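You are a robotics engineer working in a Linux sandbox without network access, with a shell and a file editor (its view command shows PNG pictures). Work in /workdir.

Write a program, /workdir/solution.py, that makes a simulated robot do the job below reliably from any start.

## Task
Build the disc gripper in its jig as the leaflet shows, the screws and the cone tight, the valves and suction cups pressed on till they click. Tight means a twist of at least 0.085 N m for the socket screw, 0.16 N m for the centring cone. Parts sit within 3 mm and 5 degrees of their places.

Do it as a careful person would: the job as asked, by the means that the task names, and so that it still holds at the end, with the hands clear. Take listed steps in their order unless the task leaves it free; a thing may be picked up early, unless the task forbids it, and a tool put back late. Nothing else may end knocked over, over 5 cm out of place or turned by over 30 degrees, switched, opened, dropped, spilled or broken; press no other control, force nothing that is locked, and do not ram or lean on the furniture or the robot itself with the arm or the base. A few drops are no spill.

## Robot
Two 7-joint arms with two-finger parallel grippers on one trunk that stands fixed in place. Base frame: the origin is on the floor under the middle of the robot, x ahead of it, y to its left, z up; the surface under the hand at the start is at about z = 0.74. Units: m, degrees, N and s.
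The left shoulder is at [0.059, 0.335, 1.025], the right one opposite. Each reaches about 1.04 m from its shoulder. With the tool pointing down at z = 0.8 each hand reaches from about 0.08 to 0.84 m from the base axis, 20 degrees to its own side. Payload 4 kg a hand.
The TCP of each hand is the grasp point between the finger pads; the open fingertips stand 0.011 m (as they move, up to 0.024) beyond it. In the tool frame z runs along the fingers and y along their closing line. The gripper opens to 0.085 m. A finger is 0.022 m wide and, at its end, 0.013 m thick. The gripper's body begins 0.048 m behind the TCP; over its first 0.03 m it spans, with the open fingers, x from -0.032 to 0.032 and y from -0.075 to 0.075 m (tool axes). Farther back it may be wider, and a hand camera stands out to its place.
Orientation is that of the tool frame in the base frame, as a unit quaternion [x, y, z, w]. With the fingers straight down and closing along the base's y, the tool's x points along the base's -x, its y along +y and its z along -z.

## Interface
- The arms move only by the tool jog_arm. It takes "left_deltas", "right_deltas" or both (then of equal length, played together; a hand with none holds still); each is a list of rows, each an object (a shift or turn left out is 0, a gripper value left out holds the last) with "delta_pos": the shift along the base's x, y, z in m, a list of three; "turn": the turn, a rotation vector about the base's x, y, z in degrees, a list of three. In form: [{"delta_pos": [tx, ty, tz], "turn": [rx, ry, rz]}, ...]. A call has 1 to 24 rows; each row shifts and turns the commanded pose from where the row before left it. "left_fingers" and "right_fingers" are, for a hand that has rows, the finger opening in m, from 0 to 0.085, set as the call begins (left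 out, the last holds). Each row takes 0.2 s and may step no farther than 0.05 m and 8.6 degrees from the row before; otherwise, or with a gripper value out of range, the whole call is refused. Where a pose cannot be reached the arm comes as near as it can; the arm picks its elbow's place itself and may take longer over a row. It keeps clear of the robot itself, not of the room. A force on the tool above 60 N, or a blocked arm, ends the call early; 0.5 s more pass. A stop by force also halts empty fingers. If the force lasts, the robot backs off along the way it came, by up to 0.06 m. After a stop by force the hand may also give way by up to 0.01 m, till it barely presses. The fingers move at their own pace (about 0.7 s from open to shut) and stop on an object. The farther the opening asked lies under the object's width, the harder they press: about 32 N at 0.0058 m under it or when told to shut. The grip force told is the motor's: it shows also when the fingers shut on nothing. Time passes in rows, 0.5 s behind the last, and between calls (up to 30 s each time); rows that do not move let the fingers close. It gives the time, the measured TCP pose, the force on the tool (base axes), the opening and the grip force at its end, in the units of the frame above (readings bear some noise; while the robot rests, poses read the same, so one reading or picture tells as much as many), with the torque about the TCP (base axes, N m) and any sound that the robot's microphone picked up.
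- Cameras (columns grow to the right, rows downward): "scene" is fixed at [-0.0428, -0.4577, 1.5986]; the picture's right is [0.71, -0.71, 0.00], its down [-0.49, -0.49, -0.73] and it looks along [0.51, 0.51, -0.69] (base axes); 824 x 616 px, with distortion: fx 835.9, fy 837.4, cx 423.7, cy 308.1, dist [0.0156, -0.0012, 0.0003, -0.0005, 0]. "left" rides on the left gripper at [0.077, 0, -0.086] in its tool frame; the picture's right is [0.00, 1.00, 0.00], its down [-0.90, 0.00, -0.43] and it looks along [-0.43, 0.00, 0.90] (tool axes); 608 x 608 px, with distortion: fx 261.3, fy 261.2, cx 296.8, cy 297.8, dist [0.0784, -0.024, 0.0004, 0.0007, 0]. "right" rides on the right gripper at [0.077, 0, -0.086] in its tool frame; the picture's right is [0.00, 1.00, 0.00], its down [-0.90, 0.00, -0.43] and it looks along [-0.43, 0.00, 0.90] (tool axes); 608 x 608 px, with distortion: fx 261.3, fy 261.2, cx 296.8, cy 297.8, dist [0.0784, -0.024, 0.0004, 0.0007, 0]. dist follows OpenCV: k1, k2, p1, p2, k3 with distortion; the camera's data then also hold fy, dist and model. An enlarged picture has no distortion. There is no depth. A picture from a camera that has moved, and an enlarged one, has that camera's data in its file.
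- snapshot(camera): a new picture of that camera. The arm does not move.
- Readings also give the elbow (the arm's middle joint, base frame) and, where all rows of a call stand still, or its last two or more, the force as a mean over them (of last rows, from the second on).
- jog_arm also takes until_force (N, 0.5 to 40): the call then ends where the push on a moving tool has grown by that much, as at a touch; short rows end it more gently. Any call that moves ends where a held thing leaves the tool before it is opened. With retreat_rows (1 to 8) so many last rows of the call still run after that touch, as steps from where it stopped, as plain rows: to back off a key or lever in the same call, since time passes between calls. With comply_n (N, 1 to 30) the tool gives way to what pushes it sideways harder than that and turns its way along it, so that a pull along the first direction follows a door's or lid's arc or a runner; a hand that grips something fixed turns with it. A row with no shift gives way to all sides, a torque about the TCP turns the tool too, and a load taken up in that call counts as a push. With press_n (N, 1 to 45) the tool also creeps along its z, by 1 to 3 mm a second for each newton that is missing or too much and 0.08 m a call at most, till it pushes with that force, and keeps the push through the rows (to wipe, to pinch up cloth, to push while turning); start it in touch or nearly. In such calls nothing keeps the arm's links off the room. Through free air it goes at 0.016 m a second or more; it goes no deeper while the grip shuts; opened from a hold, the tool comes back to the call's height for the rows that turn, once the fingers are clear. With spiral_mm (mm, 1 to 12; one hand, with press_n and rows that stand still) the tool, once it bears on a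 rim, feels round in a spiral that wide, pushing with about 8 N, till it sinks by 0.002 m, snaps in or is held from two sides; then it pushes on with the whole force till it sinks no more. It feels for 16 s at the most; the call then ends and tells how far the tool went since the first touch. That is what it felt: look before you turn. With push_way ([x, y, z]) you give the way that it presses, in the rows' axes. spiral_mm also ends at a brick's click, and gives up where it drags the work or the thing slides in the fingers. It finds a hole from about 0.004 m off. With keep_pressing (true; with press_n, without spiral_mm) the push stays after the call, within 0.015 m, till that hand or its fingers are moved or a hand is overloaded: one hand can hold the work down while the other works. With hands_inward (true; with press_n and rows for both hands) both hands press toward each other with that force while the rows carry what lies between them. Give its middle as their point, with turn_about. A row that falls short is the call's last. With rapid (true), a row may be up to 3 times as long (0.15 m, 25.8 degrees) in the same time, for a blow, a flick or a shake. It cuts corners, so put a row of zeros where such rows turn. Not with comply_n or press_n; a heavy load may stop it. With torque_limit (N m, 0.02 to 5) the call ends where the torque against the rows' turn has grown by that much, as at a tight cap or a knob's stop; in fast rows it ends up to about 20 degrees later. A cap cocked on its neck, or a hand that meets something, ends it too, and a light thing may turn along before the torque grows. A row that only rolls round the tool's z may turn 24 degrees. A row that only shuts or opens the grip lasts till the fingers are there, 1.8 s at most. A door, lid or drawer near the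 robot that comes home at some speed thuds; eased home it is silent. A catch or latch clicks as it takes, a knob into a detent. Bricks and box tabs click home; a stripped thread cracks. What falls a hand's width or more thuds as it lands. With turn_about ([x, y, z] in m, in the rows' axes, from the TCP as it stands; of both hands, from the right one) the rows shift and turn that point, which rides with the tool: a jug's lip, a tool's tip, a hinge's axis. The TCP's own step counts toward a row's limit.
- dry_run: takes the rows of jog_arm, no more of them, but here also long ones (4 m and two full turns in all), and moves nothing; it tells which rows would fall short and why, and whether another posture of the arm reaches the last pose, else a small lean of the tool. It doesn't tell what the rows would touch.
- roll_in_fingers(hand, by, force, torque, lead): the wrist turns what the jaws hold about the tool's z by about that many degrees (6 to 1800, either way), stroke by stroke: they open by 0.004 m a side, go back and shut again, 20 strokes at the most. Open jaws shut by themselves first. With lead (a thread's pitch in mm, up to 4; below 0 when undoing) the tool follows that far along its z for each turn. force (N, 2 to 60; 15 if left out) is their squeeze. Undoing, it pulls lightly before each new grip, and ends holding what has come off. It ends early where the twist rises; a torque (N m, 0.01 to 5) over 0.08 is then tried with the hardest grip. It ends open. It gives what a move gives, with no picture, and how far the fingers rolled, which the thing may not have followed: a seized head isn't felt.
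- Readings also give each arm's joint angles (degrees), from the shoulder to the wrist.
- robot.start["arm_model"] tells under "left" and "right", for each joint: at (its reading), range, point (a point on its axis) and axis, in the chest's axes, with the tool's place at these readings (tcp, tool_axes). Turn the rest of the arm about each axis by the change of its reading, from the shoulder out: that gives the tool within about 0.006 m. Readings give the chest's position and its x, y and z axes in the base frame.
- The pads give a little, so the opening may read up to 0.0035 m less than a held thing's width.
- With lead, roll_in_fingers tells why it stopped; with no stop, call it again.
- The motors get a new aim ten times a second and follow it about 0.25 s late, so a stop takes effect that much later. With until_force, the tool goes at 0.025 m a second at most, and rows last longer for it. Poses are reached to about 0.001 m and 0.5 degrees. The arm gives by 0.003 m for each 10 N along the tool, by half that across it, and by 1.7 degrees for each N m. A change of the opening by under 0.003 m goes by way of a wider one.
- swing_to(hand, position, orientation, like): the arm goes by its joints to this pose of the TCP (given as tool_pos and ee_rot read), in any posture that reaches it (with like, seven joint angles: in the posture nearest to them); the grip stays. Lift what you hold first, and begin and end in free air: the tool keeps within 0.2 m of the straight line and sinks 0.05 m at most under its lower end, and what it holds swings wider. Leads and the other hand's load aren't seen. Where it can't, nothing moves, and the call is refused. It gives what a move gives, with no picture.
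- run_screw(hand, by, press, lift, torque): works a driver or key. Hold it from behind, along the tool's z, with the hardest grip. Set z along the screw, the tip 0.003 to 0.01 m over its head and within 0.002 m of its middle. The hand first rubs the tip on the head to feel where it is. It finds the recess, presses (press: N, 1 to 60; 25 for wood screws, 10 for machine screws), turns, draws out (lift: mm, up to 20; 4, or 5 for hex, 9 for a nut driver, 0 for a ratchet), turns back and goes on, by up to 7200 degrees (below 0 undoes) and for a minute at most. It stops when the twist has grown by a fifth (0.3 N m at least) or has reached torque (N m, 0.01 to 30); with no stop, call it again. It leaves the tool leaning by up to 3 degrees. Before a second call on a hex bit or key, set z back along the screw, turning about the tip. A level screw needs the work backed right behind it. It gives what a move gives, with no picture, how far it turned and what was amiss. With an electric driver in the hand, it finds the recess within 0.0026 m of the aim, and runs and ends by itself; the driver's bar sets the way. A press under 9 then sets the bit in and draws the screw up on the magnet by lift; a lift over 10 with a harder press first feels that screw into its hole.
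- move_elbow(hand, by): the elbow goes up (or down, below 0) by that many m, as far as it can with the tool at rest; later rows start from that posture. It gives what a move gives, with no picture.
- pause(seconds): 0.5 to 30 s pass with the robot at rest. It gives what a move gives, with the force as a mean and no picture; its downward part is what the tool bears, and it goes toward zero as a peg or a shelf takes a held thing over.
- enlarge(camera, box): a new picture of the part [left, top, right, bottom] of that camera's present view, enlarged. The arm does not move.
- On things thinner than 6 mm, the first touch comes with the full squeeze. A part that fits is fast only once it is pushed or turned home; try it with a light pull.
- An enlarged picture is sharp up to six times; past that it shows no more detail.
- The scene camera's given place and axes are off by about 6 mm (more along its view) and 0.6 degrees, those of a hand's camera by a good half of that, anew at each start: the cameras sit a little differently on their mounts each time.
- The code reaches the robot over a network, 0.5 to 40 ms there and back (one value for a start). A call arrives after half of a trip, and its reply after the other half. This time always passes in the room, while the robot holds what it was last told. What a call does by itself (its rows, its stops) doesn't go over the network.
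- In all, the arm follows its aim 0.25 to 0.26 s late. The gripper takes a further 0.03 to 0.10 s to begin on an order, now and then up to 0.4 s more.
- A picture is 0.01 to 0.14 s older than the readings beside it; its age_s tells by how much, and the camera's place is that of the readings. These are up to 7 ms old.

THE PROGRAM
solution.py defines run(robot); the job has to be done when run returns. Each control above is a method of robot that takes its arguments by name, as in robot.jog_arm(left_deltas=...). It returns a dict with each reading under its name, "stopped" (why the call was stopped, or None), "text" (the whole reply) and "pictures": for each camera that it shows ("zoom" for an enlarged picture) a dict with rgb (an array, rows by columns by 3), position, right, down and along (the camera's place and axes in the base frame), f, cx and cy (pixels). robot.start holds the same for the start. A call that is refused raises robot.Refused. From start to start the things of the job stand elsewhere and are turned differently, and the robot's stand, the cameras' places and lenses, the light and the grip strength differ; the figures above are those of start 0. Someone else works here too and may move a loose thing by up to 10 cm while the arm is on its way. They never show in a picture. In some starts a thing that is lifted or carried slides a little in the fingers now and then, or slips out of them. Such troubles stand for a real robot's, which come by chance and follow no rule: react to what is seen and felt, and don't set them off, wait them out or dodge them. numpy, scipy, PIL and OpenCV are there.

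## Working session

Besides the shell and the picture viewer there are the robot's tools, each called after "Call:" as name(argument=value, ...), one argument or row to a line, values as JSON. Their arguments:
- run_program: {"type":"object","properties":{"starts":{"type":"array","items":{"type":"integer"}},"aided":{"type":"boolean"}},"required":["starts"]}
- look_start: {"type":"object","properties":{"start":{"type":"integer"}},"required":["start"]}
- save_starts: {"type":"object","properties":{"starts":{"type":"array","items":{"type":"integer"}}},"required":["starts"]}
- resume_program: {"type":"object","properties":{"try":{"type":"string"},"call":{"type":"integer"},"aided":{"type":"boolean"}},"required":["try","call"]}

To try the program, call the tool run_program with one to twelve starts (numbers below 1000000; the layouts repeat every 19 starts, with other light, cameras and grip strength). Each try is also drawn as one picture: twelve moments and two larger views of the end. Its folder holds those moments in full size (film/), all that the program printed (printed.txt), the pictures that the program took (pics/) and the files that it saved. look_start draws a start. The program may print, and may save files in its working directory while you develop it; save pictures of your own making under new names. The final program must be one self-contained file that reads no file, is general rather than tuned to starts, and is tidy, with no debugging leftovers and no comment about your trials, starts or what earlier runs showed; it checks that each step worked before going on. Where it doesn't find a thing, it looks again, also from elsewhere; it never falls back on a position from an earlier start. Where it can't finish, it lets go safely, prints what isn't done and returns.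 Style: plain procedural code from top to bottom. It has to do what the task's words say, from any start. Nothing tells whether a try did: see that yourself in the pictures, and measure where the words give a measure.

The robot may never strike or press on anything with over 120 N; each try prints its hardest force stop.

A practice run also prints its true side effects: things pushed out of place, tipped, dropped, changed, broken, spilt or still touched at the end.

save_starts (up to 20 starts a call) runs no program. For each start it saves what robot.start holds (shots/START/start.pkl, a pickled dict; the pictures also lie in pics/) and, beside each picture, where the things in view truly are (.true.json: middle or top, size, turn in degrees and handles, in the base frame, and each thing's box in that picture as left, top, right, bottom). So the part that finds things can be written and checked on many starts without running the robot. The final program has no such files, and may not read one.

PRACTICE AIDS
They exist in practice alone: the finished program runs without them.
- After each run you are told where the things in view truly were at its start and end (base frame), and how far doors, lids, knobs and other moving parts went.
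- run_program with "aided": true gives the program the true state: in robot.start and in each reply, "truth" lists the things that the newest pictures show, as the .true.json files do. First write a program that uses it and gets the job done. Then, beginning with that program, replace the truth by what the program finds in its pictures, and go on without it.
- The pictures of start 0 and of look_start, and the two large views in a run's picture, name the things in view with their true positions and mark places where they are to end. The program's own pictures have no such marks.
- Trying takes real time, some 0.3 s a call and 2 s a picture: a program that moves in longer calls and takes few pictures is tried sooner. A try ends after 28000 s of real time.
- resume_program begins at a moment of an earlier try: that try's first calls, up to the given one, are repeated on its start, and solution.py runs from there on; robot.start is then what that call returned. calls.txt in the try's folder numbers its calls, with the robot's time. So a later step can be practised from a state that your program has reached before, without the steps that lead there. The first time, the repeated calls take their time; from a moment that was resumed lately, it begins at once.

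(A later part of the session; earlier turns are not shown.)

```bash
cd /workdir && wc -l p_*.py d_log.py && cat mk.sh && cat p_head.py p_draw.py p_parts.py
```

```text
  200 p_arm.py
   75 p_draw.py
  221 p_fit.py
   77 p_head.py
  564 p_job.py
   68 p_parts.py
  148 p_plan.py
  379 p_scan.py
   96 d_log.py
 1828 total
#!/bin/bash
# mk.sh [extra files] : dev build ; mk.sh final : final build
F="p_head.py p_draw.py p_parts.py p_fit.py p_arm.py p_plan.py p_scan.py p_job.py"
if [ "$1" = final ]; then cat $F > solution.py; else cat $F d_log.py "$@" > solution.py; fi
if [ "$1" = final ]; then python3 lint.py f; else python3 lint.py; fi
"""Builds the disc gripper in its jig with two arms and their hand cameras.

Lengths are in metres and angles in degrees, except in the part drawings, which are in millimetres.
A pose is a 4 x 4 matrix in the base frame.
"""
from dataclasses import dataclass
from itertools import product
from types import SimpleNamespace

import cv2
import numpy as np
from scipy import ndimage
from scipy.optimize import least_squares
from scipy.spatial.transform import Rotation

MM = 0.001
UP = np.array([0.0, 0.0, 1.0])


# ---------------------------------------------------------------- poses

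def pose_of(position=(0, 0, 0), turn=None):
    pose = np.eye(4)
    pose[:3, 3] = position
    if turn is not None:
        pose[:3, :3] = turn
    return pose


def rotation(vector):
    return Rotation.from_rotvec(np.asarray(vector, float), degrees=True).as_matrix()


def rotation_vector(turn):
    return Rotation.from_matrix(turn).as_rotvec(degrees=True)


def upright(position, yaw=0.0):
    return pose_of(position, rotation([0, 0, yaw]))


def shifted(pose, shift):
    return pose_of(pose[:3, 3] + shift, pose[:3, :3])


def nudged(pose, change):
    """The pose shifted by change[:3] and turned about its own origin by change[3:]."""
    return pose_of(pose[:3, 3] + change[:3], rotation(change[3:]) @ pose[:3, :3])


def difference(pose, origin):
    return np.r_[pose[:3, 3] - origin[:3, 3], rotation_vector(pose[:3, :3] @ origin[:3, :3].T)]


def transform(pose, points):
    return np.asarray(points, float) @ pose[:3, :3].T + pose[:3, 3]


def inverse(pose):
    return pose_of(-pose[:3, :3].T @ pose[:3, 3], pose[:3, :3].T)


def unit(vectors):
    return vectors / (np.linalg.norm(vectors, axis=-1, keepdims=True) + 1e-12)


def wrap(angle, period=360.0):
    return (angle + period / 2) % period - period / 2


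def yaw_of(pose):
    return np.degrees(np.arctan2(-pose[0, 1], pose[1, 1]))


def lean_of(pose):
    return np.degrees(np.arccos(np.clip(pose[2, 2], -1, 1)))


# ---------------------------------------------------------------- drawings of the parts (mm)

def stencil(polygon):
    """A raster of the polygon's inside, for quick tests of what a solid hides."""
    polygon = np.asarray(polygon, float)
    cell = max(0.1, np.ptp(polygon, axis=0).max() / 600)
    low = polygon.min(0) - 3 * cell
    width, height = (np.ptp(polygon, axis=0) / cell).astype(int) + 7
    mask = np.zeros((height, width), np.uint8)
    cv2.fillPoly(mask, [np.round((polygon - low) / cell).astype(np.int32)], 1)
    return cv2.erode(mask, np.ones((5, 5), np.uint8)) > 0, low, cell


def lathe(profile, at=(0, 0), rings=None):
    """A turned solid from (radius, z) points, bottom up; rings lists the points that show as edges."""
    profile = np.array(profile, float)
    section = np.vstack([profile, profile[::-1] * [-1, 1]])
    return {"profile": profile, "at": np.array(at, float), "stencil": stencil(section),
            "rings": profile if rings is None else profile[list(rings)]}


def prism(corners, bottom, top, edges="top bottom sides"):
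    return {"corners": np.array(corners, float), "bottom": bottom, "top": top, "edges": edges,
            "stencil": stencil(corners)}


def oblong(size_x, size_y, at=(0, 0)):
    return np.array([(1, 1), (-1, 1), (-1, -1), (1, -1)]) * [size_x / 2, size_y / 2] + at


def hole(radius, z, at=(0, 0)):
    return {"rings": np.array([(radius, z)], float), "at": np.array(at, float)}


def pocket(corners, z):
    return {"corners": np.array(corners, float), "bottom": z, "top": z, "edges": "top"}


def spokes(radius, first=0, count=4):
    angles = np.radians(first + np.arange(count) * 360 / count)
    return radius * np.stack([np.cos(angles), np.sin(angles)], 1)


def peg(radius, bottom, top, at, chamfer=1.0):
    return lathe([(radius, bottom), (radius, top - chamfer), (radius - chamfer, top)], at, rings=[2])


def strokes(*ends, pieces=1):
    """Straight edges, each of which counts at least as many times as it has pieces."""
    marks = [np.linspace(a, b, pieces + 1) for a, b in ends]
    return {"lines": [line for points in marks for line in zip(points, points[1:])]}


def rounded_box(size, middle, radius):
    """A box with rounded edges, of which only the outline shows."""
    signs = np.array([(x, y, z) for x in (-1, 1) for y in (-1, 1) for z in (-1, 1)])
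    bulges = radius * unit(np.array([(x, y, z) for x in (0, 1) for y in (0, 1) for z in (0, 1)][1:], float))
    return {"hull": (signs[:, None] * (np.array(size) / 2 - radius + bulges)).reshape(-1, 3) + middle}
def slices_of(drawing, spacing):
    """Level outlines that together fill the drawing's solids."""
    slices = []
    for shape in drawing:
        if "profile" in shape:
            for a, b in zip(shape["profile"], shape["profile"][1:]):
                slices += [np.c_[shape["at"] + spokes(radius, 0, 16), np.full(16, z)]
                           for radius, z in np.linspace(a, b, int(abs(b[1] - a[1]) / spacing) + 2)]
        elif "stencil" in shape:
            outline = np.vstack([np.linspace(a, b, int(np.linalg.norm(b - a) / 5) + 1, endpoint=False)
                                 for a, b in zip(shape["corners"], np.roll(shape["corners"], -1, 0))])
            levels = np.linspace(shape["bottom"], shape["top"], int((shape["top"] - shape["bottom"]) / spacing) + 2)
            slices += [np.c_[outline, np.full(len(outline), z)] for z in levels]
    return slices




JIG = [pocket(oblong(25.1, 37.1), 41), prism(oblong(56.2, 68.3), 26, 41, "top"),
       prism(oblong(78.3, 98.2), 0, 26, "top"), prism(oblong(23.3, 145.9), 0, 7.2, "top"),
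       hole(4.4, 10.1, (0, 62)), hole(4.4, 10.1, (0, -62))]
RACK = [lathe([(11.9, 33), (11.9, 60.3)], rings=[1]), hole(4.7, 60.3), prism(oblong(40, 159, (0, 44.5)), 0, 33, "top"),
        prism(oblong(23.2, 202, (0, 44.5)), 0, 6, "top"), hole(4.6, 9, (0, -46.8)), hole(4.6, 9, (0, 135.8)),
        hole(3.25, 33, (0, 64.5)), hole(3.25, 33, (0, 104.5))]
HANDLE = rounded_box((16, 69.4, 20.4), (0, 0, 107), 5.5)
KEY = [HANDLE, prism(oblong(15, 68), 98, 116, ""), lathe([(2.6, 0.6), (2.6, 97)], rings=[0])]
TIP_CORNERS = np.c_[spokes(2.85, -90, 6)[:4], np.full(4, -0.15)]
KEY_TIP = [strokes(*zip(TIP_CORNERS, TIP_CORNERS[1:]), pieces=16), strokes(*zip(TIP_CORNERS, TIP_CORNERS - [0, 0, 6]))]
BLOCK = ([lathe([(28.05, 17.8), (28.05, 38)]), prism(oblong(36, 24), 0, 16, "")]
         + [peg(3, 38, 50.4, at, 1.07) for at in spokes(19.05, 90, 2)]
         + [hole(2.93, 38, at) for at in spokes(19.05, 0, 2)])
PLATE_OUTLINE = [rotation([0, 0, 45 + 90 * quarter])[:2, :2] @ corner for quarter in range(4)
                 for corner in [(24.05, -24.05), (32, -11.05), (74, -11.05), (81.8, -7.8), (85, 0), (81.8, 7.8),
                                (74, 11.05), (32, 11.05)]]
NIPPLES, POSTS = spokes(45, 45), spokes(74, 45)
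PLATE = ([prism(PLATE_OUTLINE, 0, 8, "top"), peg(3.45, 8, 21.8, (0, 0), 0.5)] + [hole(3.27, 8, at) for at in spokes(19)]
         + [peg(2.93, 8, 17.5, at, 0.7) for at in NIPPLES] + [peg(3.95, 8, 38.4, at) for at in POSTS])
SCREW = [lathe([(3.05, 0), (3.05, 15.86), (4.88, 15.86), (4.88, 21.5), (4.63, 21.9)], rings=[2, 4]), hole(3.28, 21.9)]
SCREW_HEAD = [lathe([(4.88, 15.86), (4.88, 21.5), (4.63, 21.9)], rings=[1, 2]), hole(3.28, 21.9)]
HEXAGON = [strokes(*zip(*(np.c_[spokes(2.95, first, 6), np.full(6, 21.4)] for first in (0, 60))), pieces=4)]
CONE = [lathe([(11, 0), (11, 17.8), (18.78, 17.8), (18.78, 30), (18.16, 31.1), (5.47, 48.55)], rings=[2, 4, 5])]
VALVE = [lathe([(7, 1), (7, 10.85), (7.53, 11.15), (7.53, 23.2), (6.76, 24.4)], rings=[0, 2, 4])]
SPRING = [lathe([(6.6, 1.5), (6.6, 21.35)]), hole(5.12, 21.65)]
CUP = [lathe([(8, 0), (8, 9.5), (12.53, 12.5), (8.3, 16.3), (13, 21.95), (12.7, 22.4), (5.2, 16.25)], rings=[0, 2, 4]),
       hole(4.2, 16.55)]


def kind_of(name, drawing, tint, count, repeat=0, match=0.6, rests=(0,), **lengths):
    """What the program knows of one kind of thing.

    repeat: the turn after which it looks the same (0 if round).
    match: the share of its edges that a picture must show for it to count as seen.
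    rests: the tilts of its axis in which it may come to lie. bare: how much of its foot lacks the tint.
    width: across the grip. band: the stretch of its axis with that width. hold: the TCP's height over its foot.
    gap: how high over its seat it is lined up. back: how far the hand steps back there to see past it.
    entry: if it bears higher than this over its seat, it has missed the opening.
    """
    lengths = {name: np.multiply(length, MM) for name, length in {"back": 0, "bare": 0, **lengths}.items()}
    points = np.unique(np.vstack([np.zeros(3), *slices_of(drawing, 12)]).round(2), axis=0) * MM
    return SimpleNamespace(name=name, drawing=drawing, points=points, tint=tint, count=count, repeat=repeat,
                           match=match, rests=rests, **lengths)


KINDS = {kind.name: kind for kind in [
    kind_of("jig", JIG, "grey", 1, 180, 0.5, radius=75, height=40),
    kind_of("rack", RACK, "grey", 1, 360, 0.5, radius=60, height=60),
    kind_of("key", KEY, "orange", 1, 360, 0.3, (0, 87), radius=36, height=117, bare=97,
            width=16, band=(99, 115), hold=101, gap=55, entry=20),
    kind_of("block", BLOCK, "blue", 1, 180, 0.6, (0, 60, 90, 156), radius=28, height=50,
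            width=56, band=(18, 38), hold=41, gap=24, back=35, entry=8),
    kind_of("plate", PLATE, "grey", 1, 90, 0.5, (0, 10, 20, 30), radius=85, height=38,
            width=68, hold=19.5, gap=20, back=40, entry=6),
    kind_of("screw", SCREW, "grey", 2, 0, 0.35, (0, 83, 180), radius=5, height=22,
            width=10, band=(16, 22), hold=35.5, gap=18, back=50, entry=4.5),
    kind_of("cone", CONE, "grey", 1, 0, 0.5, (0, 66, 90, 126), radius=19, height=48,
            width=37, band=(18, 30), hold=36, gap=22, back=50, entry=9),
    kind_of("valve", VALVE, "red", 4, 0, 0.5, (0, 90, 180), radius=7.5, height=24, bare=11,
            width=14.8, band=(11, 24), hold=29, gap=17, back=55, entry=6),
    kind_of("spring", SPRING, "grey", 4, 0, 0.33, (0, 90), radius=7, height=22,
            width=13.7, band=(3, 21), hold=28, gap=37, back=50, entry=8),
    kind_of("cup", CUP, "orange", 4, 0, 0.5, (0, 70, 88, 180), radius=13, height=22,
            width=25, band=(12, 22), hold=29, gap=18, back=50, entry=6)]}
KEY_HOME = upright([0, 0, 0.025])
IN_RACK = [("key", KEY_HOME), ("screw", upright([0, 0.0645, 0.024])), ("screw", upright([0, 0.1045, 0.024]))]
```

```bash
cd /workdir && cat p_fit.py p_arm.py
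```

```text
# ---------------------------------------------------------------- fitting a drawing to a picture

def hidden_by(drawing, points, eye):
    """Which points (mm, in the drawing's frame) its solids hide from the eye."""
    steps = np.r_[np.arange(0.6, 14, 0.6), np.arange(14, 60, 1.5), np.arange(60, 280, 5)]
    probes = points[:, None] + unit(eye - points)[:, None] * steps[:, None]
    hidden = np.zeros(len(points), bool)
    for shape in drawing:
        if "stencil" not in shape:
            continue
        if "profile" in shape:
            flat = np.stack([np.linalg.norm(probes[..., :2] - shape["at"], axis=-1), probes[..., 2]], -1)
            level = True
        else:
            flat = probes[..., :2]
            level = (probes[..., 2] > shape["bottom"] + 0.15) & (probes[..., 2] < shape["top"] - 0.15)
        mask, low, cell = shape["stencil"]
        index = np.clip(np.round((flat - low) / cell).astype(int), 0, np.array(mask.shape[::-1]) - 1)
        hidden |= (mask[index[..., 1], index[..., 0]] & level).any(1)
    return hidden


def edges_of(drawing, eye, spacing):
    """Points and directions (mm) along the drawing's creases and along its outlines as seen from the eye."""
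    points, ways, lines = [], [], []
    for shape in drawing:
        lines += shape.get("lines", [])
        for radius, z in shape.get("rings", []):
            around = spokes(1.0, 3, max(16, int(2 * np.pi * radius / spacing)))
            points.append(np.c_[shape["at"] + radius * around, np.full(len(around), z)])
            ways.append(np.c_[-around[:, 1], around[:, 0], np.zeros(len(around))])
        if "profile" in shape:
            toward = eye[:2] - shape["at"]
            for (r0, z0), (r1, z1) in zip(shape["profile"][:-1], shape["profile"][1:]):
                if z1 - z0 < 1.5:
                    continue
                grazing = (r0 + (r1 - r0) / (z1 - z0) * (eye[2] - z0)) / (np.linalg.norm(toward) + 1e-9)
                for side in (-1, 1) if abs(grazing) < 1 else ():
                    angle = np.arctan2(toward[1], toward[0]) + side * np.arccos(grazing)
                    out = np.array([np.cos(angle), np.sin(angle)])
                    lines.append((np.r_[shape["at"] + r0 * out, z0], np.r_[shape["at"] + r1 * out, z1]))
        if "hull" in shape:
            rays = unit(shape["hull"] - eye)
            flat = rays @ np.linalg.svd(rays.mean(0, keepdims=True))[2].T
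            rim = shape["hull"][cv2.convexHull(np.float32(flat[:, 1:] / flat[:, :1]), returnPoints=False).ravel()]
            lines += zip(rim, np.roll(rim, 1, 0))
        if "corners" in shape:
            for a, b in zip(shape["corners"], np.roll(shape["corners"], 1, 0)):
                for level in ("top", "bottom"):
                    if level in shape["edges"]:
                        lines.append((np.r_[a, shape[level]], np.r_[b, shape[level]]))
                if "sides" in shape["edges"]:
                    lines.append((np.r_[a, shape["bottom"]], np.r_[a, shape["top"]]))
    for a, b in lines:
        count = max(1, int(np.linalg.norm(b - a) / spacing))
        points.append(a + np.outer((np.arange(count) + 0.5) / count, b - a))
        ways.append(np.tile(unit(b - a), (count, 1)))
    return np.vstack(points), np.vstack(ways)


def project(view, points):
    local = transform(inverse(view["pose"]), points)
    return view["f"] * local[..., :2] / np.maximum(local[..., 2:], 1e-3) + view["centre"]


def ray_to_height(view, pixels, z):
    flat = (np.asarray(pixels, float) - view["centre"]) / view["f"]
    rays = np.concatenate([flat, np.ones_like(flat[..., :1])], -1) @ view["pose"][:3, :3].T
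    return view["pose"][:3, 3] + rays * (z - view["pose"][2, 3]) / np.minimum(rays[..., 2:], -1e-3)


def in_picture(view, pixels, border=3):
    return ((pixels > border) & (pixels < np.array(view["rgb"].shape[1::-1]) - 1 - border)).all(-1)


def seen_edges(view, drawing, pose, others, spacing):
    """The drawing's edge points and directions (m, own frame) that should show in the view."""
    eye = view["pose"][:3, 3]
    local_eye = transform(inverse(pose), eye) / MM
    points, ways = edges_of(drawing, local_eye, spacing)
    placed = transform(pose, points * MM)
    keep = in_picture(view, project(view, placed))
    keep[keep] = ~hidden_by(drawing, points[keep], local_eye)
    for other, other_pose in others:
        back = inverse(other_pose)
        keep[keep] = ~hidden_by(other, transform(back, placed[keep]) / MM, transform(back, eye) / MM)
    return points[keep] * MM, ways[keep]


def pixels_and_normals(view, pose, points, ways):
    pixels = project(view, transform(pose, points))
    along = unit(project(view, transform(pose, points + 0.1 * MM * ways)) - pixels)
    return pixels, np.stack([-along[:, 1], along[:, 0]], 1)


def slopes_of(rgb, blur):
    """Colour gradients across and down the picture, relative to the brightness nearby."""
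    smooth = cv2.GaussianBlur(rgb.astype(np.float32), (0, 0), blur)
    level = cv2.GaussianBlur(smooth.mean(2), (0, 0), 8 * blur)[..., None] + 20
    return [cv2.Sobel(smooth, cv2.CV_32F, *order) * (blur / 8) / level for order in ((1, 0), (0, 1))]


def edge_maps(view, shrink):
    """For twelve directions, how much each place of the shrunk picture looks like an edge across it."""
    small = cv2.resize(view["rgb"], None, fx=1 / shrink, fy=1 / shrink, interpolation=cv2.INTER_AREA)
    across, down = slopes_of(small, 0.9)
    strengths = [np.linalg.norm(across * np.cos(a) + down * np.sin(a), axis=2) for a in np.arange(12) * np.pi / 12]
    strengths = np.array([s / (s + 0.04) for s in strengths])
    return strengths - np.roll(strengths, 6, 0)


def search(view, drawing, poses, reach, others=(), level=True):
    """The best match among the poses, each slid by up to reach (level, or square to the view)."""
    sketch = seen_edges(view, drawing, poses[0], (), 3.0)[0]
    if not len(sketch):
        return poses[0]
    middle = transform(poses[0], sketch.mean(0))
    depth = transform(inverse(view["pose"]), middle)[2]
    per_mm = view["f"] * MM / depth
    shrink = max(1, int(round(per_mm * 0.4)))
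    span = int(reach / MM * per_mm / shrink) + 1
    maps = np.pad(edge_maps(view, shrink), ((0, 0), (span, span), (span, span)))
    best = (-np.inf, poses[0], np.zeros(2))
    for pose in poses:
        points, ways = seen_edges(view, drawing, pose, others, min(4.0 * shrink / per_mm, len(sketch) / 100))
        pixels, normals = pixels_and_normals(view, pose, points, ways)
        bins = np.round(np.arctan2(normals[:, 1], normals[:, 0]) / np.pi * 12).astype(int) % 12
        votes = np.zeros((2 * span + 1, 2 * span + 1), np.float32)
        for direction, (u, v) in zip(bins, ((pixels + 0.5) / shrink).astype(int)):
            window = maps[direction, v:v + 2 * span + 1, u:u + 2 * span + 1]
            if window.shape == votes.shape:
                votes += window
        votes /= len(points) + 10
        if votes.max() > best[0]:
            v, u = np.unravel_index(votes.argmax(), votes.shape)
            best = (votes.max(), pose, np.array([u - span, v - span], float) * shrink)
    _, pose, slide = best
    if level:
        return shifted(pose, ray_to_height(view, project(view, middle) + slide, middle[2]) - middle)
    return shifted(pose, view["pose"][:3, :2] @ slide * depth / view["f"])


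def refine(view, drawing, pose, spread, others=(), prior=None):
    """Draws the pose onto the picture's edges. spread is how far its six values may lie from the prior.

    Gives the pose and the share of the expected edges that were found in place.
    """
    if "slopes" not in view:
        view["slopes"] = slopes_of(view["rgb"], 1.2)
    prior = pose if prior is None else prior
    spread = np.asarray(spread, float)
    per_mm = view["f"] * MM / np.linalg.norm(pose[:3, 3] - view["pose"][:3, 3])
    share = 0.0
    for stage, width in enumerate((max(4.0, 0.9 * per_mm), max(3.0, 0.55 * per_mm), 3.0, 2.5, 2.5)):
        if stage in (0, 2):
            points, ways = seen_edges(view, drawing, pose, others, max(0.4, 4.0 / per_mm))
        if len(points) < 12:
            return pose, 0.0
        pixels, normals = pixels_and_normals(view, pose, points, ways)
        offsets = np.arange(-int(2 * width), int(2 * width) + 1) * 0.75
        line = (pixels[:, None] + normals[:, None] * offsets[:, None]).astype(np.float32)
        across, down = (cv2.remap(s, line[..., 0], line[..., 1], cv2.INTER_LINEAR) for s in view["slopes"])
        nu, nv = normals[:, 0, None, None], normals[:, 1, None, None]
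        strength = np.linalg.norm(across * nu + down * nv, axis=2)
        askew = np.linalg.norm(down * nu - across * nv, axis=2)
        inner = strength[:, 1:-1]
        peaks = (inner >= strength[:, :-2]) & (inner > strength[:, 2:]) & (inner > 1.5 * askew[:, 1:-1])
        worth = peaks * inner / (inner + 0.03)
        pick = np.argmax(worth * np.exp(-0.5 * (offsets[1:-1] / width) ** 2), 1)
        rows = np.arange(len(points))
        before, at, after = strength[rows, pick], strength[rows, pick + 1], strength[rows, pick + 2]
        found = offsets[pick + 1] + 0.375 * np.clip((after - before) / (2 * at - before - after + 1e-9), -1, 1)
        worth = worth[rows, pick]
        steps = np.diag([1e-5] * 3 + [0.01] * 3)
        moves = np.stack([((project(view, transform(nudged(pose, s), points)) - pixels) * normals).sum(1) / s.sum()
                          for s in steps], 1) * spread
        start, change = difference(pose, prior) / spread, np.zeros(6)
        for _ in range(6):
            weights = 0.3 * worth / (1 + ((found - moves @ change) / (0.3 * width)) ** 2) ** 2
            normal = moves.T @ (moves * weights[:, None]) + np.eye(6)
            change = np.linalg.solve(normal, moves.T @ (weights * found) - start)
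        pose = nudged(pose, change * spread)
        share = np.mean((worth > 0.2) & (np.abs(found - moves @ change) < max(1.3, 0.2 * per_mm)))
    return pose, share


def refine_from_round(view, drawing, pose, step, spread, others=()):
    """The best of the fits that begin at the pose and a step to each side of it, for things with close edges."""
    starts = [pose @ pose_of([x * step, y * step, 0]) for x, y in product((0, -1, 1), repeat=2)]
    return max((refine(view, drawing, start, spread, others) for start in starts), key=lambda fit: fit[1])


def silhouette(view, slices, pose, bare=0):
    """A picture of what the slices cover: 1 where they are tinted and 2 where they are bare."""
    picture = np.zeros(view["rgb"].shape[:2], np.uint8)
    pixels = np.round(project(view, transform(pose, np.vstack(slices) * MM)) * 16).astype(np.int32)
    outlines = np.split(pixels, np.cumsum([len(outline) for outline in slices[:-1]]))
    heights = np.array([outline[0, 2] for outline in slices]) * MM
    for index in np.argsort(-np.abs(heights - transform(inverse(pose), view["pose"][:3, 3])[2])):
        cv2.fillPoly(picture, [outlines[index]], 2 if heights[index] < bare else 1, shift=4)
    return picture


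def shrunk(view, size):
    scale = size / len(view["rgb"])
    return {"rgb": cv2.resize(view["rgb"], (size, size), interpolation=cv2.INTER_AREA), "pose": view["pose"],
            "f": view["f"] * scale, "centre": (view["centre"] + 0.5) * scale - 0.5}


def tints_of(rgb, shown=True):
    """Where the picture shows the green mat, and where it shows each other tint."""
    red, green, blue = np.moveaxis(np.log(rgb + 6.0), -1, 0)
    greenness, warmth = green - (red + blue) / 2, red - blue
    mat = shown & (greenness > 0.09) & (warmth < 0.4)
    if mat.any():
        warmth = warmth - np.median(warmth[mat])
        mat = shown & (greenness > 0.58 * np.median(greenness[mat])) & (np.abs(warmth) < 0.35)
    grey = np.hypot(2 * greenness, warmth - 0.05) < 0.42
    tint = np.select([grey, warmth < 0, greenness < -0.16 * warmth], ["grey", "blue", "red"], "orange")
    return mat, {name: shown & ~mat & (tint == name) for name in ("grey", "blue", "red", "orange")}


# ---------------------------------------------------------------- moving the arms

TABLE = 0.74
DOWN = rotation([0, 180, 0])
CAMERA_MOUNT = pose_of([0.0766, 0, -0.0866], rotation([0, -25.5, 0]) @ rotation([0, 0, 90]))
LENS = np.array([[261.3, 0, 296.8], [0, 261.2, 297.8], [0, 0, 1]])
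DISTORTION = np.array([0.0784, -0.024, 0.0004, 0.0007, 0])
READING_NOISE = 0.7 * MM
WRIST_TO_TCP = 0.3095
ARM_LENGTH = 0.724
HOVER = 0.045
LEANS = (0, 12, -12, 24, -24)
STEEP_LEANS = (0, 15, -15, 35, -35, 45, 55)
LEAST_ROOM = 0.0007
GIVE = 0.00055
KEY_LENGTH = 0.107
RECESS = 0.0043
LEAD = 0.001
SCREW_TORQUE = 0.16
CONE_TORQUE = 0.25


class Trouble(Exception):
    """A step did not go as planned, and may be tried again."""


class GiveUp(Exception):
    """The job cannot be finished."""


def lost(job, part, what):
    """Strikes the part off the list of known things, so that it is looked for again. Gives the trouble to raise."""
    job.things.remove(part)
    job.last_seen = part.pose[:3, 3]
    for thing in job.things:
        if is_loose(thing) and np.linalg.norm(thing.pose[:2, 3] - job.last_seen[:2]) < part.kind.radius + 0.08:
            thing.doubtful = True
    return Trouble(f"the {part.kind.name} {what}")


def tool_pose(position, yaw, lean=(0, 0, 0)):
    return pose_of(position, rotation(lean) @ rotation([0, 0, yaw]) @ DOWN)


def tool_lean(pose):
    return unit(np.cross(-UP, pose[:3, 2])) * (180 - lean_of(pose))


def wrist_of(pose):
    return pose[:3, 3] - WRIST_TO_TCP * pose[:3, 2]


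def bearing(hand, position):
    return np.degrees(np.arctan2(position[1] - hand.shoulder[1], position[0] - hand.shoulder[0]))


def wrist_roll(hand, pose):
    """How far the tool is turned from the middle of the wrist's travel."""
    yaw = yaw_of(pose_of(turn=rotation(-tool_lean(pose)) @ pose[:3, :3]))
    return wrap(yaw - bearing(hand, wrist_of(pose)) - 160 * hand.sign)


def tool_yaw(hand, pose):
    """The tool's yaw, counted on through the wrist's travel."""
    return wrist_roll(hand, pose) + bearing(hand, wrist_of(pose)) + 160 * hand.sign


def stretch(hand, pose):
    return np.linalg.norm(wrist_of(pose) - hand.shoulder)


def read_pose(reply, side):
    return pose_of(reply[side + "_tool_pos"], Rotation.from_quat(reply[side + "_ee_rot"]).as_matrix())


def new_hand(reply, side):
    sign = 1 if side == "left" else -1
    return SimpleNamespace(side=side, sign=sign, shoulder=np.array([0.06, 0.33 * sign, 1.025]), mount=CAMERA_MOUNT,
                           pose=read_pose(reply, side), doubt=READING_NOISE,
                           opening=reply[side + "_opening"], part=None, grip=None, width=0)


def blend_in(hand, measured):
    """Weighs a noisy reading against where the hand was sent."""
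    change = difference(measured, hand.pose)
    if np.linalg.norm(change[:3]) > 4.5 * MM or np.linalg.norm(change[3:]) > 0.8:
        hand.doubt = 0.01
    if hand.doubt > READING_NOISE:
        gain = hand.doubt ** 2 / (hand.doubt ** 2 + READING_NOISE ** 2)
        hand.pose = nudged(hand.pose, gain * change)
        hand.doubt *= np.sqrt(1 - gain)


def command(job, hand, control, doubt=0.01, /, **arguments):
    """Runs one of the robot's controls and takes in the hand's readings."""
    try:
        job.reply = getattr(job.robot, control)(**arguments)
    except job.robot.Refused as refusal:
        hand.pose = read_pose(job.reply, hand.side)
        raise Trouble(f"the robot refused a move: {refusal}")
    reading = read_pose(job.reply, hand.side)
    if job.reply["stopped"] and "until_force" in arguments:
        hand.pose = shifted(hand.pose, UP * (reading[2, 3] - hand.pose[2, 3]))
    hand.doubt = np.hypot(hand.doubt, doubt)
    blend_in(hand, reading)
    hand.opening = job.reply[hand.side + "_opening"]
    job.clicked |= "snap" in job.reply["text"]
    if hand.part and hand.opening < hand.width - 0.005:
        part, hand.part = hand.part, None
        part.pose = hand.pose @ hand.grip
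        raise lost(job, part, "has slipped from the fingers")
    return job.reply


def poses_between(hand, start, end, shares):
    yaws = tool_yaw(hand, start), tool_yaw(hand, end)
    if np.linalg.norm(difference(end, start)[3:]) < 20 and abs(wrist_roll(hand, start)) > 170:
        yaws = yaws[0], yaws[0] + wrap(yaws[1] - yaws[0])
    return [tool_pose((1 - s) * start[:3, 3] + s * end[:3, 3], (1 - s) * yaws[0] + s * yaws[1],
                      (1 - s) * tool_lean(start) + s * tool_lean(end)) for s in shares]


def rows_through(hand, corners, step):
    """Rows that lead through the poses, easing in and out of each leg."""
    poses = [hand.pose]
    for end in corners:
        sketch = poses_between(hand, poses[-1], end, np.linspace(0, 1, 5))
        legs = np.array([difference(b, a) for a, b in zip(sketch, sketch[1:])])
        size = 4 * max(np.linalg.norm(legs[:, :3], axis=1).max() / step, np.linalg.norm(legs[:, 3:], axis=1).max() / 8)
        count = int(np.ceil(size))
        paces = np.r_[0.5, np.ones(count - 1), 0.5] if count > 2 else np.ones(count)
        poses += poses_between(hand, poses[-1], end, np.cumsum(paces) / max(paces.sum(), 1))
    return [difference(b, a) for a, b in zip(poses, poses[1:])]


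def move(job, hand, *corners, step=0.035, fingers=None, rest=1, **options):
    """Moves through the poses in straight lines. Tells whether a touch that it felt for has stopped it."""
    changes = rows_through(hand, corners, step) + [np.zeros(6)] * rest
    if fingers is not None:
        options[hand.side + "_fingers"] = float(fingers)
    for first in range(0, len(changes), 24):
        batch = changes[first:first + 24]
        for change in batch:
            hand.pose = nudged(hand.pose, change)
        way = sum(0.004 * np.linalg.norm(c[:3]) + 1e-5 * np.linalg.norm(c[3:]) for c in batch)
        options[hand.side + "_deltas"] = [{"delta_pos": c[:3].tolist(), "turn": c[3:].tolist()} for c in batch]
        if command(job, hand, "jog_arm", 0.01 if "press_n" in options else way + 0.1 * MM, **options)["stopped"]:
            if not options.keys() & {"until_force", "press_n", "torque_limit"}:
                raise Trouble(f"the {hand.side} arm was stopped: {job.reply['stopped']}")
            return True
    return False


def set_fingers(job, hand, opening):
    move(job, hand, fingers=opening, rest=5)
    return hand.opening


# ---------------------------------------------------------------- looking with a hand's camera

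def enlarged(job, hand, box):
    picture = job.robot.enlarge(camera=hand.side, box=[int(round(v)) for v in box])["pictures"]["zoom"]
    return {"rgb": np.asarray(picture["rgb"]), "f": picture["f"], "centre": np.array([picture["cx"], picture["cy"]]),
            "pose": hand.pose @ hand.mount}


def view_of(job, hand, point, radius):
    """An enlarged picture of what lies within the radius of the point."""
    local = transform(inverse(hand.pose @ hand.mount), point)
    pixel = cv2.projectPoints(local[None], np.zeros(3), np.zeros(3), LENS, DISTORTION)[0].ravel()
    half = np.clip(LENS[0, 0] * radius / local[2], 50, 300)
    u, v = np.clip(pixel, half, 608 - half)
    return enlarged(job, hand, (u - half, v - half, u + half, v + half))


def pad_edges(opening):
    """The sharp edges of both finger pads, in the tool frame (mm)."""
    ends = []
    for side in (-1, 1):
        face, joint, back = (side * (opening / 2 + depth) for depth in (0.08, 1.66, 6.72))
        ends += [((11, y, -12.7), (11, y, 18)) for y in (face, joint, back)]
        ends += [((11, face, -13.7), (11, back, -13.7)), ((10, face, -13.7), (-10, face, -13.7)),
                 ((-11, face, -13.7), (-11, joint + side, -13.7)), ((-11, face, -12.7), (-11, face, 18)),
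                 ((10, face + side / 2, 21.96), (10, back - side / 2, 21.96))]
    return [strokes(*ends)]


def calibrate(job, hand):
    """Finds how the camera really sits on the hand, from a picture of the hand's own pads."""
    set_fingers(job, hand, 0.03)
    view = view_of(job, hand, transform(hand.pose, [0, 0, 0.003]), 0.029)
    view["pose"] = CAMERA_MOUNT
    pads = pad_edges(30.26)
    depths = [pose_of(CAMERA_MOUNT[:3, 2] * depth * MM) for depth in range(-12, 13)]
    seen, share = refine(view, pads, search(view, pads, depths, 0.009, level=False), [0.003] * 3 + [0.5] * 3)
    if share > 0.8:
        hand.mount = pose_of(turn=rotation([0, -0.12, 0])) @ inverse(seen) @ CAMERA_MOUNT
    return share > 0.8
```

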